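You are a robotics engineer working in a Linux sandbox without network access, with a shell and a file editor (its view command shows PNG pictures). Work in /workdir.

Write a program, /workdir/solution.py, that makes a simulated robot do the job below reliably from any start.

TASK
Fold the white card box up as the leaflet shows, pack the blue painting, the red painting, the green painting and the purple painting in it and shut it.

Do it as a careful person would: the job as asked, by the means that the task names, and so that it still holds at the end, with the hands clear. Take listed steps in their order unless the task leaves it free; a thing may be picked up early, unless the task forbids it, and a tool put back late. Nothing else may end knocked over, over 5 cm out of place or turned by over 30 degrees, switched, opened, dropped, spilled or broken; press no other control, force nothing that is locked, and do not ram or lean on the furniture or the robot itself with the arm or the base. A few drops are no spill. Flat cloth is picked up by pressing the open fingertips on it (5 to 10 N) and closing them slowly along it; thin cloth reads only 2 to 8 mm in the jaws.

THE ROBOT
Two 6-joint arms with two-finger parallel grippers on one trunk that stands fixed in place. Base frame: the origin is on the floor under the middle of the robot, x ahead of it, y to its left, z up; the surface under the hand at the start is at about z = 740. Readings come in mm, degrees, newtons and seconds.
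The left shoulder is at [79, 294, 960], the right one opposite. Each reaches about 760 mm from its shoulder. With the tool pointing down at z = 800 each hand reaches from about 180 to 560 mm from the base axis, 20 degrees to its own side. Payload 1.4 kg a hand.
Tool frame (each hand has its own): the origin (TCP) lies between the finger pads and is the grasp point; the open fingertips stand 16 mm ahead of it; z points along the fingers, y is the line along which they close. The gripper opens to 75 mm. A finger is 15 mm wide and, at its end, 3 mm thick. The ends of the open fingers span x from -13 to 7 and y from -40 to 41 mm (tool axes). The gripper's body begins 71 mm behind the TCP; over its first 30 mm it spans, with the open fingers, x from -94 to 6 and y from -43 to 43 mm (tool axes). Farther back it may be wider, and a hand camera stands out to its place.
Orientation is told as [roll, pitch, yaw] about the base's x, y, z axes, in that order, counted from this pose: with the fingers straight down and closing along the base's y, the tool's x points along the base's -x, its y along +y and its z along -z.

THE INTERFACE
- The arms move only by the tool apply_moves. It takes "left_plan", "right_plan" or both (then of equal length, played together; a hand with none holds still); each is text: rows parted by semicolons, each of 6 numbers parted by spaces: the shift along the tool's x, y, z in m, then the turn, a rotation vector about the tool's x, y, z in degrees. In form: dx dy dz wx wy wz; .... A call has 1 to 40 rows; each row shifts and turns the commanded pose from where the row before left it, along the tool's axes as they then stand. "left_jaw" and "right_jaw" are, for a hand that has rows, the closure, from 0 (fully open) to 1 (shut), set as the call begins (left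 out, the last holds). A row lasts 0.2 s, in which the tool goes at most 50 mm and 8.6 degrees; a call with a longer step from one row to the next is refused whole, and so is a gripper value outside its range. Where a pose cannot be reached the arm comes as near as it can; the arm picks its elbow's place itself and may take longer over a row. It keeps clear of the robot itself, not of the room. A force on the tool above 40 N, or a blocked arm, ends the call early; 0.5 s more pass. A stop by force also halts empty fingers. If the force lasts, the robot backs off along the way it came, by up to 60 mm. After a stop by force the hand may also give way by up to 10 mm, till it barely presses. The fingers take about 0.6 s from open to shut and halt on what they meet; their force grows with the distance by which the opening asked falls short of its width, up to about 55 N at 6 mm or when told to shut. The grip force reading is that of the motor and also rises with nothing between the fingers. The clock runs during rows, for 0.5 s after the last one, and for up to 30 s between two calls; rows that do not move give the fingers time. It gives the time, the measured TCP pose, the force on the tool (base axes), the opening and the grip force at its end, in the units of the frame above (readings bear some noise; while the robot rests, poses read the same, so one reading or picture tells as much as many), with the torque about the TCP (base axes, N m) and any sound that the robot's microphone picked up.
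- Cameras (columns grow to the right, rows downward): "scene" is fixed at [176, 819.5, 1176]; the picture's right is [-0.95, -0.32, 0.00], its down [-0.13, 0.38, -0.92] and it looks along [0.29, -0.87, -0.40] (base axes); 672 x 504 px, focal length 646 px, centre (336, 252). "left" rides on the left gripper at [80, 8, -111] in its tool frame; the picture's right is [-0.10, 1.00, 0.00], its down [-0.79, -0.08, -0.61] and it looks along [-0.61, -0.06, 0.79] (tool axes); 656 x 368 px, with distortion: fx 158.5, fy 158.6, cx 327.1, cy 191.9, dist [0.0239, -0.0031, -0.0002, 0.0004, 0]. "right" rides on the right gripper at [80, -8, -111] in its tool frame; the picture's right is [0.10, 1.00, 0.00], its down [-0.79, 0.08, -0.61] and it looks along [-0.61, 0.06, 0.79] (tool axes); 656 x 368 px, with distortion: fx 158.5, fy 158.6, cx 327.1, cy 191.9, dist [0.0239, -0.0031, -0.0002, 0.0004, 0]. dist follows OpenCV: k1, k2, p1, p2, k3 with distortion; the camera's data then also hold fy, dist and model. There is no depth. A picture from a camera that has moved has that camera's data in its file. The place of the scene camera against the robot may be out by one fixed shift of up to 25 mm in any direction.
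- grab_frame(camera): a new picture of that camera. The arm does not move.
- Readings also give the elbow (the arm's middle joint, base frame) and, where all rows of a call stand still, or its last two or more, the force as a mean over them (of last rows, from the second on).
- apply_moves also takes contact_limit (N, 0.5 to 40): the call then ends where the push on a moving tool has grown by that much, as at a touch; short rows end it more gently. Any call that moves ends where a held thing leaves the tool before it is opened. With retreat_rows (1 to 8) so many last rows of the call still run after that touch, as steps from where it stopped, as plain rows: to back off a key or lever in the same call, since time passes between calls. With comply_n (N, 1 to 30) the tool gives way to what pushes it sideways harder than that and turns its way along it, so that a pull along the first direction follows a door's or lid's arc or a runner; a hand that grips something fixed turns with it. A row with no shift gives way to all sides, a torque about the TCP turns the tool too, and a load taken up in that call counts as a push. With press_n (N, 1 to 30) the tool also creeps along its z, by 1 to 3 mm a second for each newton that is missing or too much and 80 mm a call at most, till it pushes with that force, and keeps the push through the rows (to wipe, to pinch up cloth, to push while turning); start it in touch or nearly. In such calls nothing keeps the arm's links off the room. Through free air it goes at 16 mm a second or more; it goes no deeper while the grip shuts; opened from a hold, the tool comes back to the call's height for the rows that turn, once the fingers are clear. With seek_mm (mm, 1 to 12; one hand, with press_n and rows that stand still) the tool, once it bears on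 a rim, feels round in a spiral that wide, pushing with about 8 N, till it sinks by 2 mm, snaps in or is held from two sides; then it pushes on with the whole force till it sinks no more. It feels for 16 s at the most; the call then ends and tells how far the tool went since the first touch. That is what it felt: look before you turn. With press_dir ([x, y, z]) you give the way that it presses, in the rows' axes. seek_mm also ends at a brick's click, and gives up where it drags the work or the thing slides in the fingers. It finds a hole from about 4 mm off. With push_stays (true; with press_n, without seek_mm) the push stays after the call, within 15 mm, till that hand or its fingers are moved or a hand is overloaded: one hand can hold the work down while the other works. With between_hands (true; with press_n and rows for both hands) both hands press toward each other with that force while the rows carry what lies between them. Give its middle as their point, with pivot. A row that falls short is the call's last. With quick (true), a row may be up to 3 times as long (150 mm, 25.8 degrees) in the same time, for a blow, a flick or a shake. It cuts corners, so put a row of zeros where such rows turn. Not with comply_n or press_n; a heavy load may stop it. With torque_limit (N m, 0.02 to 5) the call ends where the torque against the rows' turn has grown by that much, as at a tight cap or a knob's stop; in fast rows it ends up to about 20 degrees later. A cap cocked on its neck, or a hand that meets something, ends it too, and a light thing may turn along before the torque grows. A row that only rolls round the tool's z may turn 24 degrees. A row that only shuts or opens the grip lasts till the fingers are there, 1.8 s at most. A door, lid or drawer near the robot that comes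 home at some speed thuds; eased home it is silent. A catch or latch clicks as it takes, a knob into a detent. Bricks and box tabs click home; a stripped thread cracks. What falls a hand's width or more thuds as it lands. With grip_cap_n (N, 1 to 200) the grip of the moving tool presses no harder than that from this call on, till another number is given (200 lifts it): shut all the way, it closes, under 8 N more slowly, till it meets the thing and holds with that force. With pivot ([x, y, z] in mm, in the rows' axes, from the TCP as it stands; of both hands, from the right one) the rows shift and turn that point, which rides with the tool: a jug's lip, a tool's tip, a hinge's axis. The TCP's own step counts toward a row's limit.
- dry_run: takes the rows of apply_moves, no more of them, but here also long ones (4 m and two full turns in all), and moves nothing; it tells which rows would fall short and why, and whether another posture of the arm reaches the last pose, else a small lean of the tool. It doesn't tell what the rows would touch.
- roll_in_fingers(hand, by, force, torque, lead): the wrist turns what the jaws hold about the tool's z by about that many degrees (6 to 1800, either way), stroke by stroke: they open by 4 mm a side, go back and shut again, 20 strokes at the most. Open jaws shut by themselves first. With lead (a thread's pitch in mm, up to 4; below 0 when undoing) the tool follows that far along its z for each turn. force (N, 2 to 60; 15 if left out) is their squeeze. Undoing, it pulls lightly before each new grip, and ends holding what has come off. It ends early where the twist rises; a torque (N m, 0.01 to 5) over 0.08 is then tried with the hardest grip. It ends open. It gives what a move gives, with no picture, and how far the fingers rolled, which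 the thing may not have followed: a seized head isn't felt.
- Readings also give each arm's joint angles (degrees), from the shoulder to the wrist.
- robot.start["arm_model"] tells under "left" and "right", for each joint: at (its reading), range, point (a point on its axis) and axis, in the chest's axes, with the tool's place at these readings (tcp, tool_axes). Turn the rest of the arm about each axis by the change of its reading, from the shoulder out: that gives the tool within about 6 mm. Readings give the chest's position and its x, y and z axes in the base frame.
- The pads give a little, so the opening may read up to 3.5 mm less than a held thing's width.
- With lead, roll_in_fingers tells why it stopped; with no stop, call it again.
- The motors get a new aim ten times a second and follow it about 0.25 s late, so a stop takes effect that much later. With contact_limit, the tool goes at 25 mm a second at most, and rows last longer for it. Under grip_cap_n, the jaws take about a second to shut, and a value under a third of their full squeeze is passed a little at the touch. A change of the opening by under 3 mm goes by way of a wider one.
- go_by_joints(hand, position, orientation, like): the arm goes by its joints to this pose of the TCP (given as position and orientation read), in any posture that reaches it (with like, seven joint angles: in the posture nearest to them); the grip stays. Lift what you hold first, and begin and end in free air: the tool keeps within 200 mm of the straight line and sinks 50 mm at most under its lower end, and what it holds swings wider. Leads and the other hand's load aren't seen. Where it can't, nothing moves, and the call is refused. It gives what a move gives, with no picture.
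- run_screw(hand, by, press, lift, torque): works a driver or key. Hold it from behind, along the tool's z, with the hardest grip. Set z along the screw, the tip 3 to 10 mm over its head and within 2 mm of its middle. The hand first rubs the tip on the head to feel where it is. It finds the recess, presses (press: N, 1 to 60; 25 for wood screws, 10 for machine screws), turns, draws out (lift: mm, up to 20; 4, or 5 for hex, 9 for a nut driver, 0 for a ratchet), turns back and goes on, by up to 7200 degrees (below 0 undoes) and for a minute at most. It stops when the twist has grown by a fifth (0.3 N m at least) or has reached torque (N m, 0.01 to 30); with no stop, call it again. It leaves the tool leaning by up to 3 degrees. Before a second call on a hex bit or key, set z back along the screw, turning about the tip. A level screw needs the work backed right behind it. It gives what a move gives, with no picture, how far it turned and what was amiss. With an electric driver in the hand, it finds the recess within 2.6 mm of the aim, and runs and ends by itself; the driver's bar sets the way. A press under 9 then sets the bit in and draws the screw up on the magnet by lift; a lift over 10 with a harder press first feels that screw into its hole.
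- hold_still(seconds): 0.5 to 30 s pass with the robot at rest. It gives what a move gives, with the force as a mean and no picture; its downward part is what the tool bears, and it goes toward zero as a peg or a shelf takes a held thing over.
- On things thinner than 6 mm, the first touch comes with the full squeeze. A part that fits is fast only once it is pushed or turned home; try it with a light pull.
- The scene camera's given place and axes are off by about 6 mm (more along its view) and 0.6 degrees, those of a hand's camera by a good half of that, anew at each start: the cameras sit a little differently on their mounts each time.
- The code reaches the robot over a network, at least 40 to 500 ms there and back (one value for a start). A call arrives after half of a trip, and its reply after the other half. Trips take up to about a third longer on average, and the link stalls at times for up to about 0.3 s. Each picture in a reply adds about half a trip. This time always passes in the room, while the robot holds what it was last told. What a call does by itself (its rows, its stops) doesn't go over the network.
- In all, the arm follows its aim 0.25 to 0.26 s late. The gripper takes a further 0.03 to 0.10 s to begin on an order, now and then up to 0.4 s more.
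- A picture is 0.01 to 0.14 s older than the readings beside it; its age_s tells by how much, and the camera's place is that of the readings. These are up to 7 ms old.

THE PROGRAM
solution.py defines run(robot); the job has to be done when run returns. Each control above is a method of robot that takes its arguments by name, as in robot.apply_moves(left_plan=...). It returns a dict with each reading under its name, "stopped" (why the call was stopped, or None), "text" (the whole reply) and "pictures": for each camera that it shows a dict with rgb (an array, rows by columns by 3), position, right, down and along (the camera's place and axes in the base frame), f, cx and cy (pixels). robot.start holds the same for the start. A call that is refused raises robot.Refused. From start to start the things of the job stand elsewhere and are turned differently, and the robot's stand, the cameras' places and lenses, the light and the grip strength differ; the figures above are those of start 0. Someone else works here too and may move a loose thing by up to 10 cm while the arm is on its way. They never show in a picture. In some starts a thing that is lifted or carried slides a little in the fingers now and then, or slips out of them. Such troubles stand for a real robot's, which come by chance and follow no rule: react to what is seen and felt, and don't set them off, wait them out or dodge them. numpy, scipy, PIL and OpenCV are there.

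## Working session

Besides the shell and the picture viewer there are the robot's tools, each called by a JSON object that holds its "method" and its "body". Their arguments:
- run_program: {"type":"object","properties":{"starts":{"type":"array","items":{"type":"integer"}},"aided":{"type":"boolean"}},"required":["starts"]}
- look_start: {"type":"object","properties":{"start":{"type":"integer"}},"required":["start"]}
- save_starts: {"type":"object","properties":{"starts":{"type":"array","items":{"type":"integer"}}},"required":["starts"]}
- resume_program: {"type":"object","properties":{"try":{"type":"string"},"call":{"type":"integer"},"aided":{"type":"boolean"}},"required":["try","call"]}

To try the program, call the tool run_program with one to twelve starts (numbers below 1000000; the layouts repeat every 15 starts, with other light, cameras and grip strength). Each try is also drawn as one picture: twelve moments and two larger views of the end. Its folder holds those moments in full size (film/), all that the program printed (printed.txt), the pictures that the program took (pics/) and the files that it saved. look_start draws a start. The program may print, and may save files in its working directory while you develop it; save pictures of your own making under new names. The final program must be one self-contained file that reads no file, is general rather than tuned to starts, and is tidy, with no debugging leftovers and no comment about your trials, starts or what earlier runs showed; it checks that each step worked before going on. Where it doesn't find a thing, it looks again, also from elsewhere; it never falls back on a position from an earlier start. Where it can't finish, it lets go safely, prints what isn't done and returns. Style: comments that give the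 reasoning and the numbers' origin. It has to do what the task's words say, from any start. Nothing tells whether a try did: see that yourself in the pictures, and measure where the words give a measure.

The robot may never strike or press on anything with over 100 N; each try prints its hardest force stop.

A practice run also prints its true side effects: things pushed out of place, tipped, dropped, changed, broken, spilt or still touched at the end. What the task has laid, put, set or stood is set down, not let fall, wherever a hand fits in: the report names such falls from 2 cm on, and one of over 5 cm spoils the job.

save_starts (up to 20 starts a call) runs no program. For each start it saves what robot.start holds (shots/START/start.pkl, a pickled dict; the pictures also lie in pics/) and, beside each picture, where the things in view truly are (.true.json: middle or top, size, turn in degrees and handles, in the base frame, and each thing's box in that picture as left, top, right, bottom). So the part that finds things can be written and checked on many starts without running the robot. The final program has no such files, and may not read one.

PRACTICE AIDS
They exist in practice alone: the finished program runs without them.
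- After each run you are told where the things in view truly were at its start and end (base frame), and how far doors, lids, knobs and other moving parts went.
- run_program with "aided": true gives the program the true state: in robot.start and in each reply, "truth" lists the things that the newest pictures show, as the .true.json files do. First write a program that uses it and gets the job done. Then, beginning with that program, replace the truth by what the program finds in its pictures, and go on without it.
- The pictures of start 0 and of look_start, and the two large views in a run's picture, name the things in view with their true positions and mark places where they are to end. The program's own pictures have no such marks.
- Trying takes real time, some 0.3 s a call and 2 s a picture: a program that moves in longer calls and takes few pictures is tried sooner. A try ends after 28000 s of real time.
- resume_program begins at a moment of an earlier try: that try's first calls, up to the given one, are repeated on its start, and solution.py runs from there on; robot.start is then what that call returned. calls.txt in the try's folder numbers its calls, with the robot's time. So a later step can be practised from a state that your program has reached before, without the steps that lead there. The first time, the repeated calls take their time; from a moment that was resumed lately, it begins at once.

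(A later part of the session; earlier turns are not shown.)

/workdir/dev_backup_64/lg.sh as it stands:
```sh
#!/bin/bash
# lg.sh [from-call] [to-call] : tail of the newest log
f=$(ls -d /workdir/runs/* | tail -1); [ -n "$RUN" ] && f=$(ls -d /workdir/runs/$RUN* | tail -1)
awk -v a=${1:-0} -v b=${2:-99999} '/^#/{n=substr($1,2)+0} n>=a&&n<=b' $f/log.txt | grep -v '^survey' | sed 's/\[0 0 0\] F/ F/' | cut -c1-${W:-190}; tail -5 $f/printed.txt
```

```bash
cd /workdir/dev; cat p_lid.py p_job.py p_paint.py
```

```text
    def raise_back(self, end=88.0):
        """Lifts the lid, drives the shut fingers along the bench under the back wall's top and pushes it up."""
        frame = self.crease('back')
        hand = self.nearer(frame)
        s = station(self.rig[hand], frame, 0, [((215, 0, 6), 52), (on_lid(10, 40, 100), 52), ((40, 0, 3), 50), (behind(end), 50)])
        self.begin(hand, 0, [s.pose([215, 0, 56], 52), s.pose(on_lid(10, 40, 100), 52), s.pose(behind(end), 50)], [(0, 0), (0, -10), (0, -20)], coming=[{'back': a, 'lid': 30} for a in np.linspace(40, end, 7)])
        self.expect(back=38, lid=17)
        self.rig.move({hand: s.pose([215, 0, 8], 52)}, mm=8)
        self.work(hand, s.at([180, 0, 7], 52, -1.5 * X), mm=5)
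        self.work(hand, [s.at(on_lid(wall, lid, r), 52, force * unit(wall + lid + 90)) for wall, lid, r, force in ((2, 12, 128, 1), (6, 30, 118, 1.2), (9, 50, 100, 1.4), (10, 62, 80, 1.8), (10, 63, 45, 2.5), (10, 60, 25, 2.5))], mm=7)
        self.work(hand, [s.at([58, 0, 12], 50, -X), s.at([56, 0, 2], 50, -X - Z)], mm=6, rest=1)
        self.work(hand, s.at([42, 0, 2], 50, -4 * X - 2 * Z), mm=3, rest=1)
        self.push_back(s, end)

    def push_back(self, s, end):
        hand = s.arm.hand
        self.sweep(s, lambda a: (behind(a), 50), lambda a: np.interp(a, [14, 50], [4, 5.5]) * unit(max(140, a + 90)), 5, end)
        self.work(hand, [s.at(behind(65), 50, 2 * unit(155)), s.at(behind(45), 50), s.at([70, 0, 25], 52), s.at([130, 0, 45], 52), s.at([150, 0, 90], 45)], mm=7)
        self.let_go()

    def shut(self):
        """One hand props the front wall while the other brings the back wall and the lid over; then the first tucks the flap in."""
        back, front = self.crease('back'), self.crease('front')
        rear = self.nearer(back)
        fore, wall, lid = other(rear), self.angles['back'], self.angles['lid']
        first = on_lid(wall, lid, 52)
        k = station(self.rig[rear], back, 57, [((200, 0, 110), 52, -1), (first, 52, -1), (on_lid(90, 84, 42), 40, -1), (on_lid(90, 90, 42), 30, -1)])
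        f = station(self.rig[fore], front, 0, [((30, 0, 80), 45), ((4, 0, 28), 45), ((20, 0, 31), 8)])
        self.approach({rear: k.pose([200, 0, 110], 52, -1), fore: f.pose([30, 0, 80], 45)}, {rear: k.gap - 2, fore: 0})
        self.expect(back=89.5, lid=90)
        self.angles['flap'] = 87
        self.rig.move({rear: [k.pose(first + 70 * X, 52, -1), k.pose(first + 12 * X, 52, -1)], fore: [f.pose([15, 0, 25], 45), f.pose([6, 0, 22], 45)]}, mm=9)
        for b, a, r, force, lean in ((0.7 * wall + 27, lid + 6, 52, 0.8, 52), (0.35 * wall + 58, lid + 13, 52, 1.6, 50), (90, lid / 2 + 32, 50, 2.6, 46), (90, 58, 47, 3.5, 44), (90, 73, 44, 4.5, 42), (90, 84, 42, 6, 40)):
            push = force * unit(max(180, b + a + 80))
            self.rig.move({rear: k.at(on_lid(b, a, r), lean, push, -1), fore: f.at([3.5, 0, 22], 45, push[0] * X)}, mm=5, rest=1)
        self.rig.move({rear: k.at(on_lid(90, 84, 42), 40, -7 * Z, -1), fore: f.at([10, 0, 22], 45)}, mm=4)
        self.rig.move({fore: [f.at([45, 0, 25], 40), f.at([36, 0, 29], 8)]}, mm=9)
        self.tuck_flap(k, f)

    def tuck_flap(self, k, f):
        rear, fore = k.arm.hand, f.arm.hand
        prop = k.tip()
        for x, z, lean, force, lift, press in ((22, 30, 8, 0, 0, 7), (17, 30, 8, 1.5, 0, 6), (13, 38, 8, 2.5, 3, 4), (7, 48, 9, 3, 6, 3), (-2, 50, 12, 3.5, 8, 2.5), (-10, 50, 15, 4, 9, 2.5), (-12, 50, 16, 4.5, 9, 2.5)):
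            slid = k.tip()[0] - 1.5
            self.rig.move({fore: f.at([x - slid, 0, z], lean, -force * X), rear: k.at(prop, 40 + lift, -press * Z - 0.6 * force * X)}, mm=4, rest=1)
        for lift, press in ((5, 7), (1, 10), (-2, 12)):
            slid = k.tip()[0] - 1.5
            self.rig.move({fore: f.at([-9 - slid, 0, 50], 17, -4 * X + Z), rear: k.at(prop, 40 + lift, -press * Z - 2.5 * X)}, mm=4, deg=3, rest=1)
        self.rig.move({fore: [f.at([8, 0, 56], 17), f.at([50, 0, 80], 17)], rear: k.at(prop, 38, -12 * Z)}, mm=6)
        self.rig.move({rear: k.at(prop, 36, -13 * Z)}, mm=4, rest=1)
        self.rig.move({rear: [k.at(prop + 3 * X, 40), k.at([20, 0, 60], 40), k.at([60, 0, 120], 30)]}, mm=8)

    def grasp(self, P, target):
        """The hand and its poses for taking a painting from P and leaving it at the target, leaning no more than the reach asks."""
        def best_way_round(hand, T, pitch, roll):
            ways = [T @ tool([0, 0, 3 + 6 * unit(abs(pitch))[2] + 25 * unit(abs(roll))[2]], flip, pitch, roll) for flip in (0, 180)]
            return [(min(self.rig[hand].room(shifted(G, h * Z)) for h in (0, 50)), G) for G in ways]

        def option(hand, pitch, roll):
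            (a, G), (b, end) = (max(best_way_round(hand, T, pitch, roll), key=lambda way: way[0]) for T in (P, target))
            return min(a, b, 6) - 0.08 * abs(pitch) - 0.5 * abs(roll), hand, G, end
        hand = 'left' if P[1, 3] + target[1, 3] > 0 else 'right'
        return max((option(hand, p, r) for p in range(-30, 41, 10) for r in range(-12, 13, 4)), key=lambda o: o[0])[1:]

    def sight(self, hand, colour, P, within):
        """Looks for a painting near P; it counts as lost unless it is seen."""
        quality, seen = find_painting(self.rig.look(hand), colour, P[2, 3], P[:2, 3], (within, within))
        self.paintings.pop(colour, None)
        if quality < 0.35:
            raise Trouble('the %s painting is not where it was' % colour)
        self.paintings[colour] = seen if abs(wrap(yaw_of(seen) - yaw_of(P))) < 90 else slid(seen, (0, 0, 180))
        return self.paintings[colour]

    def shift_painting(self, colour, target):
        """Takes a painting to the target. Lest it slip, it flies low, and rises only to pass over the tray's wall."""
        P = self.seek(colour)
        hand, G, end = self.grasp(P, target)
        arm, boxed = self.rig[hand], P[2, 3] > TABLE + 1
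        self.travel({hand: shifted(G, 55 * Z), other(hand): PARK[other(hand)]}, {hand: 62 if boxed else 72})
        seen = self.sight(hand, colour, P, 150)
        if gone(P, seen, 40) > 20:
            raise Moved
        G = seen @ inv(P) @ G
        self.rig.move({hand: shifted(G, 20 * Z)}, mm=10)
        self.rig.settle(hand, within=1.5)
        self.rig.move({hand: G}, mm=6)
        del self.paintings[colour]
        (low, high), (beside, above) = ([shifted(T, Z * (height + TABLE - Q[2, 3])) for height in (27, 53)] for T, Q in ((G, P), (end, target)))
        x, x_from = (ap(inv(self.B), Q[:3, 3])[0] for Q in (target, P))
        out = self.B[:3, 0] * (150 * np.sign(x_from) - x)
        way = [high, above] if boxed else [low, beside] if target[2, 3] < TABLE + 1 else [low, shifted(beside, out), shifted(above, out), above]
        try:
            self.rig.move({hand: G}, {hand: 0}, rest=4, grip_cap_n=25)
            for k, T in enumerate(way + [None]):
                if abs(arm.width - 47) > 5:
                    raise Trouble('the %s painting is not in the fingers' % colour)
                self.set_down(hand, end) if T is None else self.rig.fly({hand: T}) if k == 1 else self.rig.move({hand: T})
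        except Trouble:
            if abs(arm.width - 47) < 5:
                self.rig.fly({hand: way[0]}, over=high[2, 3])
                self.set_down(hand, G)
            raise
        self.sight(hand, colour, target, 70)

    def set_down(self, hand, G):
        self.rig.move({hand: [shifted(G, 4 * Z), (G, -2 * Z)]}, mm=6)
        self.rig.move({hand: G}, {hand: 60}, rest=1, grip_cap_n=200)
        self.rig.move({hand: shifted(G, 55 * Z)}, mm=12)


# ---------------------------------------------------------------- the job

STACKS = {'blue': (-33, 3), 'red': (33, 3), 'green': (-33, 19), 'purple': (33, 19)}


class Job(Folder):
    """The steps in the leaflet's order. Each takes the next piece of its work in hand, and returns True when none is left."""

    def there(self, x, y, yaw, mm=14, deg=6):
        """Whether the box is at this place; if not, it is taken there."""
        target = flat_pose(x, y, yaw)
        ease = np.interp(self.tries[x, y, yaw], [1, 4], [1, 2.2])
        if gone(self.B, target, 0) < mm * ease and abs(wrap(yaw_of(self.B) - yaw)) < deg * ease:
            return True
        self.tries[x, y, yaw] += 1
        (self.carry if max(self.angles[name] for name in SIDES) > 60 else self.drag)(target)
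        return False

    def short(self, name, good, enough):
        """Whether a crease wants more work. After two goes at it, less will do."""
        return self.angles[name] < (good if self.tries[name] < 2 else enough)

    def find_box(self):
        if self.B is not None:
            return True
        self.calibrate()

    def make_room(self):
        for colour in STACKS:
            self.seek(colour)
        for colour, P in sorted(self.paintings.items(), key=lambda item: -abs(item[1][1, 3])):
            if np.abs(ap(P, CORNERS)[:, 1]).min() < 300:
                return self.shift_painting(colour, self.free_spot(colour))
        return True

    def free_spot(self, colour):
        """A place at the side of the bench, clear of the blank and with room for the fingers between the other paintings."""
        P = self.paintings[colour]
        others = np.array([Q[:3, 3] for name, Q in self.paintings.items() if name != colour])
        card = np.vstack([ap(T, rim) for T, rim in zip(placed(self.B, self.angles), RIMS)])

        def merit(spot):
            room = min(cdist([spot], others).min() - 105, cdist([spot], card).min() - 75, 0)
            return 10 * room - abs(abs(spot[1]) - 360) - 0.3 * abs(spot[0] - 330) - 0.2 * np.linalg.norm(spot - P[:3, 3])
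        return tf(None, max((np.array([x, y * np.sign(P[1, 3]), TABLE]) for x in range(300, 541, 10) for y in (340, 360, 375)), key=merit))

    def raise_pair(self, names, edge, width, along, strength, end, low):
        """The next move in raising two opposite panels: both are cracked before either is folded, if they can be."""
        for name, opposite in (names, names[::-1]):
            if not self.gapes(name) and self.angles[opposite] < 15:
                return self.crack(name, opposite, edge, width, along)
        name = max(low, key=self.gapes)
        frame = self.crease(name, along)
        if self.gapes(name):
            self.fold(name, edge, strength, end, self.spots(frame, np.array([-36, -48]) - width / 2, [0]), along)
        else:
            self.heave(name, self.spots(frame, [0.6 * edge], [0]), other(self.nearer(frame)), names[1 - names.index(name)], along)

    def raise_sides(self):
        low = [name for name in SIDES if self.short(name, 76, 68)]
        if not low:
            return True
        if any(map(self.gapes, SIDES)) or self.there(430, 0, 90 * np.sign(yaw_of(self.B)), 90, 36):
            self.raise_pair(SIDES, 43.1, 183, 0, 4.0, 148, low)

    def turn_ears(self):
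        for ear, heel, place in (('earR', 'heelR', (450, 50, -122)), ('earL', 'heelL', (450, -50, -58))):
            for name, end, good, enough in ((ear, 164, 78, 70), (heel, 175, 87, 83)):
                if self.short(name, good, enough):
                    return self.there(*place) and self.tuck(name, end)
        return True

    def lock_front(self):
        if self.angles['front'] > 82:
            self.angles.update(front=89.5, top=82, inner=98, sideR=89, sideL=89, earR=89.6, earL=89.6)
            self.hidden = ('top', 'inner', *SIDES, *EARS)
            return True
        if self.angles['top'] > 80:
            self.angles['top'] = 50
            self.expect(front=self.angles['front'], inner=10)
        elif not self.gapes('front') and self.angles['top'] < 25:
            if self.there(420, 80, -65):
                self.heave('front', [(30, -86), (45, -86)], 'left', 'sideL', 20)
        elif self.held or self.there(385, -50, 5):
            self.roll_front() if self.angles['top'] > 25 else self.crease_roll()

    def raise_wings(self):
        low = [name for name in WINGS if self.short(name, 86, 80)]
        if not low:
            return True
        if self.there(310, 0, -90, 20):
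            self.raise_pair(WINGS, 35.2, 174, 189, 4.4, 174, low)

    def raise_flap(self):
        if not self.short('flap', 38, 30):
            return True
        if not self.there(430, -180, 18, 20, 8):
            return
        if self.gapes('flap'):
            return self.fold('flap', 35.7, 3.6, 100, [(x, 160) for x in (-30, 0, 30)])
        self.heave('flap', [(x, 254) for x in (-30, 0, 30)], 'right', 'sideL', 20, 42)

    def crease_back(self):
        if not self.short('back', 28, 20):
            return True
        if self.there(430, -180, 18, 25, 10):
            self.raise_back()

    def pack(self):
        for colour, (x, z) in STACKS.items():
            if colour not in self.packed:
                if self.there(420, 0, -90, 25, 10):
                    target = self.B @ tf(rot(Z, 90), [x, 2, z])
                    self.shift_painting(colour, target)
                    if gone(self.paintings[colour], target, 35) < 20:
                        self.packed.append(colour)
                return
        return True

    def close(self):
        if self.angles['back'] > 83 and self.angles['lid'] > 83:
            return True
        if self.there(400, -40, 0, 18):
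            self.shut()

    def finish(self, step, goes):
        """Repeats a step until it has nothing left to do, looking at the box after each go."""
        for _ in range(goes):
            try:
                if (step in (self.find_box, self.pack, self.close) or self.make_room()) and step():
                    return
                if step != self.make_room:
                    self.look()
            except Moved:
                pass
            except Trouble as trouble:
                print('Trying again, as %s.' % trouble)
                self.recover()
        raise Trouble('it did not work in %d goes' % goes)

    def recover(self):
        self.back_off()
        if self.B is not None:
            self.look()
            self.notice(set(HUES) - set(self.packed))


def run(robot):
    job = Job(robot)
    steps = [('find the box', job.find_box, 4), ('move the paintings aside', job.make_room, 14), ('fold the side walls up', job.raise_sides, 18),
             ('turn the ears in', job.turn_ears, 22), ('roll the front wall over', job.lock_front, 20), ('fold the wings up', job.raise_wings, 18),
             ('fold the flap up', job.raise_flap, 12), ('crease the back wall', job.crease_back, 8), ('pack the paintings', job.pack, 18),
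             ('shut the box', job.close, 10)]
    for k, (_, step, goes) in enumerate(steps):
        try:
            job.finish(step, goes)
        except (Trouble, Moved, robot.Refused) as trouble:
            print('Not done: %s (%s).' % ('; '.join(what for what, _, _ in steps[k:]), trouble))
            break
    else:
        print('The box is folded, packed and shut.')
    job.travel(PARK, dict.fromkeys(HANDS, 75))


PAINTING = np.array([70.0, 50.0, 16.0])
CORNERS = np.array(list(itertools.product((-0.5, 0.5), (-0.5, 0.5), (0, 1)))) * PAINTING
HUES = {'blue': (195, 245), 'red': (-14, 14), 'green': (68, 165), 'purple': (255, 335)}


def find_painting(view, colour, foot=TABLE, middle=(480, 0), half=(250, 460)):
    """How well a painting that lies at this height is seen (0 to 1), and its pose.

    Its marbling is of its hue and of white, never as brown as the bench, so its outline is laid over as much of those as it can cover.
    """
    hue, saturation, value = cv2.split(cv2.cvtColor(cv2.GaussianBlur(view.rgb, (0, 0), 0.7), cv2.COLOR_RGB2HSV))
    low, high = HUES[colour]
    own = (((hue - low) % 360 < high - low) & (saturation > 0.22) & (value > 0.2 * view.level) & (view.black == 0)).astype(np.float32)
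    brown = (np.abs(hue - 36) < 16) & (saturation > 0.26) & (saturation < 0.65)
    worth = np.where(own, 0.75, np.where(view.black, 0, np.where(brown, -1.25, -0.15))).astype(np.float32)
    amiss = 2 * own + ((value < 0.3 * view.level) & (view.black == 0)) * np.float32(0.4)
    P = level_grid(middle, half, 4, foot + PAINTING[2])
    dense = cv2.blur(view.sample(own, view.project(P), 0), (13, 13))
    dense[np.linalg.norm(P - view.pose[:3, 3], axis=2) > 2.6 * (view.pose[2, 3] - foot)] = 0

    def covered(place, image=worth, scale=1.0):
        hull = cv2.convexHull(view.project(ap(place, CORNERS * scale)).astype(np.float32))[:, 0]
        corner, size = np.floor(hull.min(0)).astype(int), np.ceil(np.ptp(hull, axis=0)).astype(int) + 2
        mask = cv2.fillConvexPoly(np.zeros(size[::-1], np.uint8), np.round((hull - corner) * 16).astype(np.int32), 255, cv2.LINE_AA, 4) / 255
        return (cv2.warpAffine(image, np.c_[np.eye(2), -corner], tuple(size), flags=cv2.INTER_NEAREST) * mask).sum()
    best = (0.0, None)
    for _ in range(3):
        if dense.max() < 0.2:
            break
        place = tf(None, P.reshape(-1, 3)[dense.argmax()] - PAINTING[2] * Z)
        dense[np.linalg.norm(P - place[:3, 3], axis=2) < 70] = 0

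        def score(x):
            return covered(slid(place, x))
        place = slid(place, climb(score, max((climb(score, np.array([0.0, 0, yaw]), (8, 4), 2) for yaw in (0, 60, 120)), key=score), (2, 1), 2))
        quality = (covered(place, own - brown) - covered(place, amiss, 1.7) + covered(place, amiss, 1.1)) / max(150, covered(place, np.ones_like(own)))
        if quality > best[0] and (np.abs(place[:2, 3] - middle) < half).all():
            best = (quality, place)
    return best
```

```bash
cd /workdir/dev; cat p_dev.py; cat mk.sh sum.sh lg.sh; ./mk.sh "DEV['most']=3"
```

```text
import pickle, os, re, time, glob, traceback
np.set_printoptions(precision=1, suppress=True, linewidth=250)
LOG = open('log.txt', 'w')
DEV = {'truth': {}, 'calls': 0, 'tag': '', 'job': None, 'fresh': [], 'last': {}, 't': 0}
def say(*a):
    print(re.sub(r'\[ +', '[', re.sub(r' +', ' ', ' '.join(str(round(x, 2) if isinstance(x, float) else x) for x in a))), file=LOG, flush=True)
_print = print
def print(*a, **k):
    if 'file' in k: return _print(*a, **k)
    say('!!', *a); _print(*a)
class Spy:
    def __init__(s, robot):
        s.r = robot; s.start = robot.start; s.Refused = robot.Refused; s.keep(robot.start)
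    def keep(s, r):
        for t in r.get('truth', []) or []: DEV['truth'][t['name'].replace('white card box ', '')] = t
        DEV['fresh'] = [t['name'].replace('white card box ', '') for t in r.get('truth', []) or []]
        if 'left_position' in r: DEV['last'] = r; DEV['t'] = r['time_s']
    def __getattr__(s, k):
        def f(**kw):
            r = getattr(s.r, k)(**kw); DEV['calls'] += 1; s.keep(r)
            if k == 'grab_frame': DEV['pic'] = r['pictures'][kw['camera']]
            return r
        return f
TRUE_NAME = {'front wall': 'front', 'wall top': 'top', 'inner wall': 'inner', 'back wall': 'back', 'lid': 'lid', 'lid flap': 'flap'}
for _s, _t in (('left', 'L'), ('right', 'R')):
    TRUE_NAME.update({_s + ' side': 'side' + _t, _s + ' front ear': 'ear' + _t, _s + ' back ear': 'heel' + _t, _s + ' lid wing': 'wing' + _t})
def true_angles():
    return {TRUE_NAME[k]: t['now'] for k, t in DEV['truth'].items() if 'now' in t and k in TRUE_NAME}
def true_box():
    b = DEV['truth']['white card box']; return tf(rot(Z, b['yaw']), [*b['centre'][:2], TABLE])
def truth_line():
    if 'white card box' not in DEV['truth']: return ''
    seen, out = DEV.setdefault('shown', {}), []
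    for k, v in true_angles().items():
        if abs(seen.get(k, 0) - v) >= 0.9: seen[k] = v; out.append('%s=%.0f' % (k, v))
    for k, b in DEV['truth'].items():
        if k == 'white card box' or 'painting' in k:
            v = np.r_[b['centre'], b['yaw'], b['tilt']]
            if np.abs(v - seen.get(k, 0)).max() > (1.9 if k[0] == 'w' else 4): seen[k] = v; out.append('%s(%.0f %.0f %.0f y%.0f t%.0f)' % (k.split()[-1 if k[0] == 'w' else 0], *v))
    return ' '.join(out)
def wrap_method(cls, name):
    def deco(f):
        old = getattr(cls, name); setattr(cls, name, lambda self, *a, **k: f(old, self, *a, **k))
    return deco
r0 = lambda v: np.round(v).astype(int)
def clearance(rig, qs):
    cmd = {h: q + rig[h].effort(q, p) / STIFFNESS for h, (q, p) in qs.items()}; qs = {h: v[0] for h, v in qs.items()}
    cam = min(ap(forward(h, qs[h])[0], [(105, 0, -108), (-94, 43, -71), (-94, -43, -71)])[:, 2].min() for h in HANDS) - TABLE
    return min(apart(qs), apart(cmd)), cam, min(trunk_room(h, Q[h]) for h in HANDS for Q in (qs, cmd)), min((np.minimum(Q[h] - LIMITS[:, 0], LIMITS[:, 1] - Q[h])).min() for h in HANDS for Q in (qs, cmd)), min(Q[h][2] - 28.8 for h in HANDS for Q in (qs, cmd))
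@wrap_method(Rig, 'play')
def _(old, rig, plans, jaws=None, **o):
    job = DEV['job']
    if DEV.get('mock'):
        n = max(len(p) for p in plans.values())
        g = np.min([clearance(rig, {h: plans[h][min(i, len(plans[h]) - 1)] if h in plans else (rig[h].aim, rig[h].push) for h in HANDS}) for i in list(range(0, n, 2)) + [n - 1]], 0)
        M = DEV.setdefault('min', {}); M[DEV['tag']] = np.minimum(g, M.get(DEV['tag'], 999))
        if g[0] < 12 or g[3] < 2 or g[2] < 10: say('   CLOSE', g, DEV['tag'], [f.name + ':%d' % f.lineno for f in traceback.extract_stack()[-6:-2]])
    try: return old(rig, plans, jaws, **o)
    finally:
        Bi = inv(job.B if job.B is not None else np.eye(4)); R = Bi[:3, :3]
        say('#%d' % DEV['calls'], DEV['tag'], *['%s%s e%s F%s w%.0f' % (h[0], r0(ap(Bi, rig[h].pose[:3, 3])), r0(R @ (rig[h].pose[:3, 3] - rig[h].goal[:3, 3])), r0(R @ rig[h].force), rig[h].width) for h in plans if not (job.held and job.held[0] == h and len(plans) > 1)], truth_line())
        extra = [l for l in DEV['last']['text'].split('\n') if l and not l.startswith(('stops so far', 'time_s', 'left_', 'right_', 'left joints', 'right joints', 'chest'))]
        if extra: say('   TEXT #%d' % DEV['calls'], str(extra)[:260])
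@wrap_method(Rig, 'look')
def _(old, rig, hand):
    view, job = old(rig, hand), DEV['job']
    if not DEV.get('mock'):
        pic = {k: v for k, v in DEV['pic'].items() if k != 'rgb'}; pic['png'] = cv2.imencode('.png', np.asarray(DEV['pic']['rgb']))[1]
        pickle.dump(dict(pic=pic, cam=hand, pose=view.pose, tint=view.tint, tag=DEV['tag'], truth=dict(DEV['truth']), ang=true_angles(), B=job.B, est=dict(job.angles), unsure=list(job.unsure), hidden=job.hidden,
                         links=rig[hand].links, tips={h: rig[h].pose for h in HANDS}, widths={h: rig[h].width for h in HANDS}), open('snap_%03d.pkl' % DEV['calls'], 'wb'))
        line = truth_line()
        if line: say('#%d pic' % DEV['calls'], line)
    return view
_track, _solve, _find_painting = track, solve_arms, find_painting
def track(views, B, angles, unsure=(), fixed=()):
    t = time.process_time(); fit = _track(views, B, angles, unsure, fixed); T = true_angles()
    err = '' if 'white card box' not in DEV['truth'] else 'err %s %.1f' % (fit.B[:2, 3] - true_box()[:2, 3], wrap(yaw_of(fit.B) - yaw_of(true_box())))
    say('#%d LOOK %d %.2f d%.1f %.1fs move %.1f' % (DEV['calls'], fit.found, fit.share, fit.doubt, time.process_time() - t, gone(B, fit.B, 150)), err,
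        *['%s%s=%.0f(%s)' % (n, '' if fit.shows(n, angles[n]) else '?', fit.angles[n], '%.0f' % T[n] if n in T else '') for n in CREASES if any(n in g for g in unsure) or (n in T and abs(T[n] - fit.angles[n]) > 6) or (not T and abs(fit.angles[n] - angles[n]) > 3)])
    return fit
def solve_arms(rig, B, sightings):
    B, misses = _solve(rig, B, sightings)
    if len(sightings) > 12: say('CAL', len(sightings), misses, B[:2, 3], yaw_of(B))
    return B, misses
def find_painting(view, colour, *a):
    q, P = _find_painting(view, colour, *a); t = DEV['truth'].get(colour + ' painting')
    if q > 0.3 or a: say('#%d PAINT %s %.2f' % (DEV['calls'], colour, q), '' if P is None else '%s %.0f' % (r0(P[:3, 3]), yaw_of(P)), '' if t is None or P is None else 'err %s %.0f' % (P[:2, 3] - t['centre'][:2], wrap(2 * (yaw_of(P) - t['yaw'])) / 2))
    return q, P
@wrap_method(Folder, 'stance')
def _(old, job, hand, poses, busy, force, coming):
    T = old(job, hand, poses, busy, force, coming); L = inv(job.B) @ T
    say('   hold', hand, r0(L[:3, 3]), 'axis', np.round(10 * L[:3, 2]), 'x', np.round(10 * L[:3, 0]), 'walls %.0f hardest %.0f room %.0f' % (hand_room(T, 0, job.standing(coming)), job.rig[hand].hardest(T), job.rig[hand].room(T)))
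    return T
def save_state():
    os.makedirs('st', exist_ok=True); job = DEV['job']
    pickle.dump(dict(arms={h: job.rig[h].__dict__ for h in HANDS}, truth=DEV['truth'], step=DEV.get('step'), job={k: v for k, v in job.__dict__.items() if k != 'rig'}), open('st/%d.pkl' % DEV['calls'], 'wb'))
for _n in 'calibrate crack fold tuck carry drag heave crease_roll roll_front raise_back shut shift_painting recover'.split():
    @wrap_method(Job, _n)
    def _(old, job, *a, _n=_n, **k):
        if _n != 'recover' and not DEV.get('depth'): save_state()
        DEV['tag'] = _n + (':' + a[0] if a and isinstance(a[0], str) else '') + (':%d,%d,%d' % (*a[0][:2, 3], yaw_of(a[0])) if _n in ('carry', 'drag') else '')
        say('== #%d t%.0f cpu%.0f' % (DEV['calls'], DEV['t'], time.process_time()), DEV['tag']); DEV['tag'] = DEV['tag'][:12] if not DEV.get('mock') else DEV['tag']; DEV['depth'] = DEV.get('depth', 0) + 1
        seen = DEV.setdefault('seen', collections.Counter()); seen[DEV.get('step'), DEV['tag']] += 1; DEV['count'] = DEV.get('count', 0) + 1
        if not DEV.get('mock') and DEV['depth'] == 1 and (seen[DEV.get('step'), DEV['tag']] > DEV.get('most', 4) + 4 * (_n in ('recover', 'shift_painting')) or DEV['count'] > DEV.get('skills', 999)): say('HALT'); raise Halt
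        try: return old(job, *a, **k)
        except Moved: say('   MOVED'); raise
        finally: DEV['depth'] -= 1
@wrap_method(Job, '__init__')
def _(old, job, robot):
    DEV['job'] = job
    if not DEV.get('resume'): return old(job, robot)
    q = {h: inverse(h, read_pose(robot.start, h))[0] for h in HANDS}
    states = [(f, pickle.load(open(f, 'rb'))) for r in DEV['resume'] for f in glob.glob('/workdir/runs/%03d_*/st/*.pkl' % r)]
    f, d = min(states, key=lambda s: sum(np.abs(s[1]['arms'][h]['q'] - q[h]).sum() for h in HANDS))
    say('RESUME', f, sum(np.abs(d['arms'][h]['q'] - q[h]).sum() for h in HANDS))
    Rig.__init__ = lambda *a: None; old(job, robot)
    rig = job.rig = Rig.__new__(Rig); rig.robot = robot; rig.heard = ''; rig.arms = {}
    for h in HANDS: rig.arms[h] = Arm.__new__(Arm); rig.arms[h].__dict__.update(d['arms'][h])
    job.__dict__.update(d['job']); DEV['truth'] = {**d['truth'], **DEV['truth']}; DEV['calls'] = int(os.path.basename(f)[:-4]); DEV['skip'] = d['step']
class Halt(Exception): pass
@wrap_method(Job, 'finish')
def _(old, job, step, goes):
    if DEV.get('skip') not in (None, step.__name__): return
    DEV['skip'], DEV['step'] = None, step.__name__
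    old(job, step, goes); say('== DONE', step.__name__, '#%d' % DEV['calls'])
    if DEV.get('until') == step.__name__: raise Halt
_run = run
def run(robot):
    try: _run(Spy(robot))
    except Halt: pass
    except Exception: say(traceback.format_exc()); raise
    say('END t%.0f cpu%.0f' % (DEV['t'], time.process_time()), {k: round(v) for k, v in true_angles().items()})
#!/bin/bash
# mk.sh [python lines]: dev build; mk.sh final: plain build
cd /workdir/dev; cat p_core.py p_see.py p_paint.py p_arm.py p_cal.py p_fold.py p_lid.py p_job.py > ../solution.py
if [ "$1" != final ]; then cat p_dev.py >> ../solution.py; for l in "$@"; do echo "$l" >> ../solution.py; done; fi; python3 -m py_compile ../solution.py
#!/bin/bash
# sum.sh RUN: one line of skills for each start
for d in /workdir/runs/$(printf %03d $1)_start*; do echo -n "${d##*_}: "; awk '/^== DONE/{printf "|"; next} /^== #/{t=$5; sub(/shift_painting/,"sp",t); sub(/carry:.*/,"c",t); sub(/crack:/,"k:",t); sub(/fold:/,"f:",t); sub(/tuck:/,"t:",t); sub(/recover/,"R"$2,t); printf "%s ",t} /MOVED/{printf "MV "} /^HALT/{printf "HALT "} /^!! (Not|The box)/{printf "%s ",substr($0,1,30)} /^END/{printf "%s %s",$2,$3} /^Traceback/{printf "EXC "}' $d/log.txt; echo; done
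#!/bin/bash
# lg.sh RUN START [from] [to] [regex]
f=$(ls -d /workdir/runs/$(printf %03d $1)_start$2 | tail -1)
awk -v a=${3:-0} -v b=${4:-99999} '/^#/{n=substr($1,2)+0} /^== #/{n=substr($2,2)+0} n>=a&&n<=b' $f/log.txt | grep -E "${5:-.}" | sed 's/ e\[0 0 0\]//g' | cut -c1-${W:-170}
```

{"method": "run_program", "body": {"starts": [0,1,2,3,4,5,7,8,10,11,12,14], "aided": true}}

```text
start 0: the program ran to its end; ended at 815 s after 462 calls; force stops 0; side effects: none; picture: runs/070_start0/film.png
truly, at the start (base frame, mm): white card box middle [398.0, 3.0, 741.0], turned -119.0 degrees; blue painting middle [256.0, 295.0, 748.0], turned 66.0 degrees; white card box inside top [400.0, 2.0, 743.0], turned -119.0 degrees; red painting middle [271.0, -252.0, 748.0], turned 109.0 degrees; green painting middle [384.0, 279.0, 748.0], turned -129.0 degrees; purple painting middle [421.0, -230.0, 748.0], turned -145.0 degrees; white card box left front ear middle [373.0, 147.0, 741.0], turned to -0.0 degrees (shut 90.0, open 0.0); white card box right side middle [343.0, -96.0, 741.0], turned to 0.0 degrees (shut 90.0, open 0.0); white card box right front ear middle [262.0, -50.0, 741.0], turned to -0.0 degrees (shut 90.0, open 0.0); white card box left side middle [454.0, 101.0, 741.0], turned to 0.0 degrees (shut 90.0, open 0.0); white card box inner wall middle [276.0, 72.0, 741.0], turned to 0.0 degrees (shut 90.0, open 0.0); white card box wall top middle [298.0, 60.0, 741.0], turned to -0.0 degrees (shut 90.0, open 0.0); white card box right back ear middle [421.0, -140.0, 741.0], turned to 0.0 degrees (shut 90.0, open 0.0); white card box front wall middle [319.0, 47.0, 741.0], turned to -0.0 degrees (shut 90.0, open 0.0); white card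 box back wall middle [477.0, -42.0, 741.0], turned to -0.0 degrees (shut 90.0, open 0.0); white card box right lid wing middle [504.0, -175.0, 741.0], turned to 0.0 degrees (shut 90.0, open 0.0)
truly, at the end (base frame, mm): white card box middle [389.0, -24.0, 741.0], turned 4.0 degrees; blue painting middle [309.0, 353.0, 748.0], turned 0.0 degrees; white card box inside top [389.0, -23.0, 743.0], turned 4.0 degrees; red painting middle [330.0, -366.0, 748.0], turned 179.0 degrees; green painting middle [419.0, 353.0, 748.0], turned 179.0 degrees; purple painting middle [440.0, -366.0, 748.0], turned 179.0 degrees; yellow divider middle [323.0, -575.0, 785.0], turned -90.0 degrees; white card box lid flap middle [371.0, 232.0, 742.0], turned to 0.1 degrees (shut 90.0, open 0.0); red divider middle [365.0, -575.0, 785.0], turned -90.0 degrees; blue divider middle [405.0, -575.0, 785.0], turned -90.0 degrees; gold roller middle [326.0, 579.0, 761.0], turned 37.0 degrees; red divider middle [447.0, -575.0, 785.0], turned -90.0 degrees; divider rack middle [406.0, -575.0, 751.0], turned -90.0 degrees; silver roller middle [391.0, 590.0, 761.0], turned 8.0 degrees; white card box left lid wing middle [274.0, 147.0, 742.0], turned to 1.0 degrees (shut 90.0, open 0.0); roller rest middle [396.0, 590.0, 746.0], turned -90.0 degrees
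truly, parts that move: white card box left front ear turns from 90 (shut) to 0 (open) degrees: -0 at the start, -8.3 to 162 on the way, 84.4 at the end; white card box right side turns from 90 (shut) to 0 (open) degrees: 0 at the start, -0.1 to 142.2 on the way, 80 at the end; white card box right front ear turns from 90 (shut) to 0 (open) degrees: -0 at the start, -16.9 to 162.4 on the way, 84.9 at the end; white card box left side turns from 90 (shut) to 0 (open) degrees: 0 at the start, -0.1 to 138.4 on the way, 76.6 at the end; white card box inner wall turns from 90 (shut) to 0 (open) degrees: 0 at the start, -0.3 to 13.9 on the way, 7.7 at the end; white card box wall top turns from 90 (shut) to 0 (open) degrees: -0 at the start, -0.6 to 89 on the way, 46.2 at the end; white card box right back ear turns from 90 (shut) to 0 (open) degrees: 0 at the start, -16.9 to 166.7 on the way, 92.8 at the end; white card box front wall turns from 90 (shut) to 0 (open) degrees: -0 at the start, -6.7 to 92 on the way, 51.4 at the end
Trying again, as the inner wall slipped out of the fingers.
Trying again, as the box is not to be seen.
Not done: fold the wings up; fold the flap up; crease the back wall; pack the paintings; shut the box (the box is not to be seen).

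start 1: the program ran to its end; ended at 806 s after 416 calls; force stops 1, the hardest at 40 N; side effects: none; picture: runs/070_start1/film.png
truly, at the start (base frame, mm): white card box middle [468.0, 44.0, 741.0], turned -95.0 degrees; blue painting middle [317.0, 265.0, 748.0], turned 61.0 degrees; white card box inside top [469.0, 44.0, 743.0], turned -95.0 degrees; red painting middle [397.0, -142.0, 748.0], turned -30.0 degrees; green painting middle [434.0, 270.0, 748.0], turned 126.0 degrees; purple painting middle [292.0, -118.0, 748.0], turned 140.0 degrees; yellow divider middle [373.0, -525.0, 785.0], turned -90.0 degrees; red divider middle [415.0, -525.0, 785.0], turned -90.0 degrees; blue divider middle [455.0, -525.0, 785.0], turned -90.0 degrees; red divider middle [497.0, -525.0, 785.0], turned -90.0 degrees; divider rack middle [456.0, -525.0, 751.0], turned -90.0 degrees; yellow divider middle [539.0, -525.0, 785.0], turned -90.0 degrees; white card box left front ear middle [386.0, 165.0, 741.0], turned to -0.0 degrees (shut 90.0, open 0.0); white card box inner wall middle [328.0, 57.0, 741.0], turned to 0.0 degrees (shut 90.0, open 0.0); white card box left side middle [478.0, 157.0, 741.0], turned to 0.0 degrees (shut 90.0, open 0.0); white card box wall top middle [352.0, 55.0, 741.0], turned to -0.0 degrees (shut 90.0, open 0.0)
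truly, at the end (base frame, mm): white card box middle [337.0, -17.0, 742.0], turned -41.0 degrees; blue painting middle [325.0, 356.0, 748.0], turned 0.0 degrees; white card box inside top [339.0, -16.0, 743.0], turned -41.0 degrees; red painting middle [322.0, -363.0, 748.0], turned 1.0 degrees; green painting middle [436.0, 357.0, 748.0], turned -179.0 degrees; purple painting middle [433.0, -365.0, 748.0], turned -180.0 degrees; yellow divider middle [373.0, -525.0, 785.0], turned -90.0 degrees; red divider middle [415.0, -525.0, 785.0], turned -90.0 degrees; blue divider middle [455.0, -525.0, 785.0], turned -90.0 degrees; white card box left lid wing middle [378.0, 186.0, 742.0], turned to 1.0 degrees (shut 90.0, open 0.0); divider rack middle [456.0, -525.0, 751.0], turned -90.0 degrees; red divider middle [497.0, -525.0, 785.0], turned -90.0 degrees; white card box right front ear middle [344.0, -113.0, 767.0], turned to 85.2 degrees (shut 90.0, open 0.0); yellow divider middle [539.0, -525.0, 785.0], turned -90.0 degrees; gold roller middle [376.0, 629.0, 761.0], turned 37.0 degrees; white card box inner wall middle [280.0, -82.0, 801.0], turned to 15.2 degrees (shut 90.0, open 0.0)
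truly, parts that move: white card box left front ear turns from 90 (shut) to 0 (open) degrees: -0 at the start, -10 to 163.1 on the way, 85.9 at the end; white card box inner wall turns from 90 (shut) to 0 (open) degrees: 0 at the start, -0.3 to 21.2 on the way, 15.2 at the end; white card box left side turns from 90 (shut) to 0 (open) degrees: 0 at the start, -0.1 to 139.3 on the way, 79.1 at the end; white card box wall top turns from 90 (shut) to 0 (open) degrees: -0 at the start, -0.8 to 86.8 on the way, 47.5 at the end; white card box front wall turns from 90 (shut) to 0 (open) degrees: -0 at the start, -5.5 to 91.9 on the way, 50.5 at the end; white card box back wall turns from 90 (shut) to 0 (open) degrees: -0 at the start, -0.8 to 8 on the way, -0 at the end; white card box left back ear turns from 90 (shut) to 0 (open) degrees: 0 at the start, -9.9 to 165.1 on the way, 90.5 at the end; white card box right side turns from 90 (shut) to 0 (open) degrees: 0 at the start, 0 to 142.1 on the way, 80.6 at the end
Trying again, as stopped in row 3 (right hand): the force on the tool passed its limit at 40 N (the readings are from after the stop); the commanded pose is now the measured one.
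Trying again, as the box is not to be seen.
Not done: fold the wings up; fold the flap up; crease the back wall; pack the paintings; shut the box (the box is not to be seen).

start 2: the program ran to its end; ended at 520 s after 294 calls; force stops 0; side effects: none; picture: runs/070_start2/film.png
truly, at the start (base frame, mm): white card box middle [390.0, -61.0, 741.0], turned -87.0 degrees; blue painting middle [284.0, 289.0, 748.0], turned -51.0 degrees; white card box inside top [391.0, -61.0, 743.0], turned -87.0 degrees; red painting middle [556.0, -216.0, 748.0], turned -18.0 degrees; green painting middle [424.0, 185.0, 748.0], turned -72.0 degrees; purple painting middle [401.0, -311.0, 748.0], turned -20.0 degrees; white card box right side middle [396.0, -174.0, 741.0], turned to 0.0 degrees (shut 90.0, open 0.0); white card box right front ear middle [303.0, -179.0, 741.0], turned to -0.0 degrees (shut 90.0, open 0.0); white card box left front ear middle [291.0, 46.0, 741.0], turned to -0.0 degrees (shut 90.0, open 0.0); white card box left side middle [383.0, 52.0, 741.0], turned to 0.0 degrees (shut 90.0, open 0.0); white card box front wall middle [299.0, -66.0, 741.0], turned to -0.0 degrees (shut 90.0, open 0.0); white card box right back ear middle [486.0, -169.0, 741.0], turned to 0.0 degrees (shut 90.0, open 0.0); white card box wall top middle [274.0, -68.0, 741.0], turned to -0.0 degrees (shut 90.0, open 0.0); white card box inner wall middle [250.0, -69.0, 741.0], turned to 0.0 degrees (shut 90.0, open 0.0); white card box left back ear middle [473.0, 57.0, 741.0], turned to 0.0 degrees (shut 90.0, open 0.0); white card box back wall middle [480.0, -56.0, 741.0], turned to -0.0 degrees (shut 90.0, open 0.0)
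truly, at the end (base frame, mm): white card box middle [435.0, -62.0, 742.0], turned -61.0 degrees; blue painting middle [338.0, 357.0, 748.0], turned 0.0 degrees; white card box inside top [436.0, -61.0, 743.0], turned -61.0 degrees; red painting middle [441.0, -362.0, 748.0], turned 0.0 degrees; green painting middle [448.0, 357.0, 748.0], turned 0.0 degrees; purple painting middle [336.0, -363.0, 748.0], turned 1.0 degrees; white card box left side middle [389.0, 22.0, 763.0], turned to 78.7 degrees (shut 90.0, open 0.0); white card box left back ear middle [468.0, 66.0, 762.0], turned to -1.0 degrees (shut 90.0, open 0.0); white card box back wall middle [515.0, -18.0, 741.0], turned to 0.0 degrees (shut 90.0, open 0.0); white card box left front ear middle [307.0, -22.0, 763.0], turned to -0.8 degrees (shut 90.0, open 0.0); white card box left lid wing middle [543.0, 114.0, 742.0], turned to 1.2 degrees (shut 90.0, open 0.0); white card box right back ear middle [526.0, -92.0, 766.0], turned to 90.8 degrees (shut 90.0, open 0.0); white card box front wall middle [355.0, -105.0, 742.0], turned to -0.0 degrees (shut 90.0, open 0.0); white card box lid middle [590.0, 23.0, 741.0], turned to -0.0 degrees (shut 90.0, open 0.0); white card box right side middle [480.0, -145.0, 763.0], turned to 82.0 degrees (shut 90.0, open 0.0); white card box wall top middle [333.0, -117.0, 742.0], turned to -0.3 degrees (shut 90.0, open 0.0)
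truly, parts that move: white card box right side turns from 90 (shut) to 0 (open) degrees: 0 at the start, 0 to 142.2 on the way, 82 at the end; white card box right front ear turns from 90 (shut) to 0 (open) degrees: -0 at the start, -16.8 to 162.5 on the way, 85.2 at the end; white card box left front ear turns from 90 (shut) to 0 (open) degrees: -0 at the start, -11.9 to 0.2 on the way, -0.8 at the end; white card box left side turns from 90 (shut) to 0 (open) degrees: 0 at the start, 0 to 140.2 on the way, 78.7 at the end; white card box front wall turns from 90 (shut) to 0 (open) degrees: -0 at the start, -1.5 to 1.4 on the way, -0 at the end; white card box right back ear turns from 90 (shut) to 0 (open) degrees: 0 at the start, -16.7 to 165.7 on the way, 90.8 at the end; white card box wall top turns from 90 (shut) to 0 (open) degrees: -0 at the start, -0.3 to 0.2 on the way, -0.3 at the end; white card box inner wall turns from 90 (shut) to 0 (open) degrees: 0 at the start, 0 to 0.9 on the way, 0.3 at the end

start 3: the program ran to its end; ended at 1034 s after 503 calls; force stops 0; side effects: none; picture: runs/070_start3/film.png
truly, at the start (base frame, mm): white card box middle [447.0, 105.0, 741.0], turned -101.0 degrees; blue painting middle [394.0, 340.0, 748.0], turned -95.0 degrees; white card box inside top [449.0, 105.0, 743.0], turned -101.0 degrees; red painting middle [424.0, -153.0, 748.0], turned 87.0 degrees; green painting middle [486.0, 383.0, 748.0], turned 168.0 degrees; purple painting middle [565.0, -125.0, 748.0], turned -82.0 degrees; white card box left front ear middle [377.0, 233.0, 741.0], turned to -0.0 degrees (shut 90.0, open 0.0); white card box inner wall middle [309.0, 131.0, 741.0], turned to 0.0 degrees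 (shut 90.0, open 0.0); white card box wall top middle [333.0, 127.0, 741.0], turned to -0.0 degrees (shut 90.0, open 0.0); white card box front wall middle [358.0, 122.0, 741.0], turned to -0.0 degrees (shut 90.0, open 0.0); white card box right front ear middle [334.0, 12.0, 741.0], turned to -0.0 degrees (shut 90.0, open 0.0); white card box left side middle [468.0, 216.0, 741.0], turned to 0.0 degrees (shut 90.0, open 0.0); white card box right side middle [426.0, -6.0, 741.0], turned to 0.0 degrees (shut 90.0, open 0.0); white card box left back ear middle [557.0, 199.0, 741.0], turned to 0.0 degrees (shut 90.0, open 0.0); white card box back wall middle [536.0, 88.0, 741.0], turned to -0.0 degrees (shut 90.0, open 0.0); white card box right back ear middle [514.0, -23.0, 741.0], turned to 0.0 degrees (shut 90.0, open 0.0)
truly, at the end (base frame, mm): white card box middle [301.0, -5.0, 742.0], turned -89.0 degrees; blue painting middle [394.0, 340.0, 748.0], turned -95.0 degrees; white card box inside top [303.0, -5.0, 743.0], turned -89.0 degrees; green painting middle [486.0, 383.0, 748.0], turned 168.0 degrees; white card box right lid wing middle [481.0, -93.0, 757.0], turned to 78.3 degrees (shut 90.0, open 0.0); white card box left lid wing middle [479.0, 100.0, 743.0], turned to 6.5 degrees (shut 90.0, open 0.0); white card box lid middle [477.0, -3.0, 741.0], turned to 0.1 degrees (shut 90.0, open 0.0); white card box lid flap middle [558.0, -2.0, 742.0], turned to 0.3 degrees (shut 90.0, open 0.0); white card box right back ear middle [367.0, -71.0, 763.0], turned to 91.0 degrees (shut 90.0, open 0.0); white card box left back ear middle [366.0, 63.0, 763.0], turned to 89.6 degrees (shut 90.0, open 0.0); white card box back wall middle [392.0, -4.0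, 742.0], turned to -0.1 degrees (shut 90.0, open 0.0); white card box right side middle [302.0, -97.0, 763.0], turned to 89.1 degrees (shut 90.0, open 0.0); white card box left side middle [300.0, 87.0, 763.0], turned to 89.1 degrees (shut 90.0, open 0.0); white card box right front ear middle [236.0, -70.0, 763.0], turned to 89.5 degrees (shut 90.0, open 0.0); white card box wall top middle [235.0, -6.0, 785.0], turned to 90.1 degrees (shut 90.0, open 0.0); white card box front wall middle [232.0, -6.0, 763.0], turned to 89.3 degrees (shut 90.0, open 0.0)
truly, parts that move: white card box left front ear turns from 90 (shut) to 0 (open) degrees: -0 at the start, -19.6 to 163.3 on the way, 89.5 at the end; white card box inner wall turns from 90 (shut) to 0 (open) degrees: 0 at the start, -0.6 to 109.6 on the way, 88.9 at the end; white card box wall top turns from 90 (shut) to 0 (open) degrees: -0 at the start, -1.1 to 98.8 on the way, 90.1 at the end; white card box front wall turns from 90 (shut) to 0 (open) degrees: -0 at the start, -2.1 to 91.2 on the way, 89.3 at the end; white card box right front ear turns from 90 (shut) to 0 (open) degrees: -0 at the start, -15.3 to 162.7 on the way, 89.5 at the end; white card box left side turns from 90 (shut) to 0 (open) degrees: 0 at the start, 0 to 143.4 on the way, 89.1 at the end; white card box right side turns from 90 (shut) to 0 (open) degrees: 0 at the start, 0 to 141.7 on the way, 89.1 at the end; white card box left back ear turns from 90 (shut) to 0 (open) degrees: 0 at the start, -19.6 to 166.1 on the way, 89.6 at the end
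Trying again, as a place is out of the right arm's reach.
Trying again, as a place is out of the right arm's reach.
Trying again, as a place is out of the right arm's reach.

start 4: the program ran to its end; ended at 1668 s after 740 calls; force stops 0; side effects: none; picture: runs/070_start4/film.png
truly, at the start (base frame, mm): white card box middle [458.0, 53.0, 741.0], turned -105.0 degrees; blue painting middle [628.0, 266.0, 748.0], turned 165.0 degrees; white card box inside top [459.0, 53.0, 743.0], turned -105.0 degrees; red painting middle [329.0, -209.0, 748.0], turned -53.0 degrees; green painting middle [352.0, 265.0, 748.0], turned 101.0 degrees; purple painting middle [478.0, -201.0, 748.0], turned 9.0 degrees; yellow divider middle [373.0, -525.0, 785.0], turned -90.0 degrees; red divider middle [415.0, -525.0, 785.0], turned -90.0 degrees; blue divider middle [455.0, -525.0, 785.0], turned -90.0 degrees; white card box left front ear middle [397.0, 186.0, 741.0], turned to -0.0 degrees (shut 90.0, open 0.0); red divider middle [497.0, -525.0, 785.0], turned -90.0 degrees; divider rack middle [456.0, -525.0, 751.0], turned -90.0 degrees; white card box inner wall middle [322.0, 89.0, 741.0], turned to 0.0 degrees (shut 90.0, open 0.0); white card box wall top middle [346.0, 83.0, 741.0], turned to -0.0 degrees (shut 90.0, open 0.0); white card box front wall middle [370.0, 77.0, 741.0], turned to -0.0 degrees (shut 90.0, open 0.0); yellow divider middle [539.0, -525.0, 785.0], turned -90.0 degrees
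truly, at the end (base frame, mm): white card box inside top [407.0, -45.0, 743.0], turned -1.0 degrees; yellow divider middle [373.0, -525.0, 785.0], turned -90.0 degrees; red divider middle [415.0, -525.0, 785.0], turned -90.0 degrees; blue divider middle [455.0, -525.0, 785.0], turned -90.0 degrees; divider rack middle [456.0, -525.0, 751.0], turned -90.0 degrees; red divider middle [497.0, -525.0, 785.0], turned -90.0 degrees; gold roller middle [376.0, 629.0, 761.0], turned 37.0 degrees; white card box left front ear middle [340.0, -111.0, 763.0], turned to 89.5 degrees (shut 90.0, open 0.0); yellow divider middle [539.0, -525.0, 785.0], turned -90.0 degrees; white card box wall top middle [405.0, -113.0, 785.0], turned to 83.9 degrees (shut 90.0, open 0.0); white card box front wall middle [405.0, -116.0, 763.0], turned to 89.3 degrees (shut 90.0, open 0.0); white card box inner wall middle [405.0, -109.0, 764.0], turned to 95.1 degrees (shut 90.0, open 0.0); silver roller middle [441.0, 640.0, 761.0], turned 8.0 degrees; roller rest middle [446.0, 640.0, 746.0], turned -90.0 degrees; white card box left side middle [315.0, -45.0, 763.0], turned to 89.7 degrees (shut 90.0, open 0.0); hand wheel middle [514.0, 640.0, 769.0], turned 180.0 degrees
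truly, parts that move: white card box left front ear turns from 90 (shut) to 0 (open) degrees: -0 at the start, -5.6 to 162.7 on the way, 89.5 at the end; white card box inner wall turns from 90 (shut) to 0 (open) degrees: 0 at the start, -0.3 to 109.7 on the way, 95.1 at the end; white card box wall top turns from 90 (shut) to 0 (open) degrees: -0 at the start, -0.8 to 91.8 on the way, 83.9 at the end; white card box front wall turns from 90 (shut) to 0 (open) degrees: -0 at the start, -1.3 to 91.3 on the way, 89.3 at the end; white card box left side turns from 90 (shut) to 0 (open) degrees: 0 at the start, 0 to 137.3 on the way, 89.7 at the end; white card box back wall turns from 90 (shut) to 0 (open) degrees: -0 at the start, -2.4 to 90.6 on the way, 87.4 at the end; white card box right side turns from 90 (shut) to 0 (open) degrees: 0 at the start, 0 to 142.5 on the way, 88.7 at the end; white card box right front ear turns from 90 (shut) to 0 (open) degrees: -0 at the start, -17.8 to 162.4 on the way, 89.5 at the end
Trying again, as the inner wall slipped out of the fingers.
The box is folded, packed and shut.

start 5: the program ran to its end; ended at 1336 s after 735 calls; force stops 0; side effects: none; picture: runs/070_start5/film.png
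truly, at the start (base frame, mm): white card box middle [501.0, 82.0, 741.0], turned 108.0 degrees; blue painting middle [330.0, 240.0, 748.0], turned 169.0 degrees; white card box inside top [500.0, 82.0, 743.0], turned 108.0 degrees; red painting middle [273.0, -139.0, 748.0], turned 142.0 degrees; green painting middle [559.0, 318.0, 748.0], turned 19.0 degrees; purple painting middle [463.0, -183.0, 748.0], turned -85.0 degrees; white card box right back ear middle [381.0, 163.0, 741.0], turned to 0.0 degrees (shut 90.0, open 0.0); white card box right lid wing middle [299.0, 126.0, 741.0], turned to 0.0 degrees (shut 90.0, open 0.0); white card box right side middle [467.0, 190.0, 741.0], turned to 0.0 degrees (shut 90.0, open 0.0); white card box lid flap middle [256.0, 4.0, 741.0], turned to 0.0 degrees (shut 90.0, open 0.0); white card box left lid wing middle [362.0, -70.0, 741.0], turned to 0.0 degrees (shut 90.0, open 0.0); white card box back wall middle [415.0, 55.0, 741.0], turned to -0.0 degrees (shut 90.0, open 0.0); white card box lid middle [333.0, 29.0, 741.0], turned to 0.0 degrees (shut 90.0, open 0.0); white card box right front ear middle [556.0, 218.0, 741.0], turned to -0.0 degrees (shut 90.0, open 0.0); white card box left back ear middle [449.0, -53.0, 741.0], turned to 0.0 degrees (shut 90.0, open 0.0); white card box front wall middle [588.0, 110.0, 741.0], turned to -0.0 degrees (shut 90.0, open 0.0)
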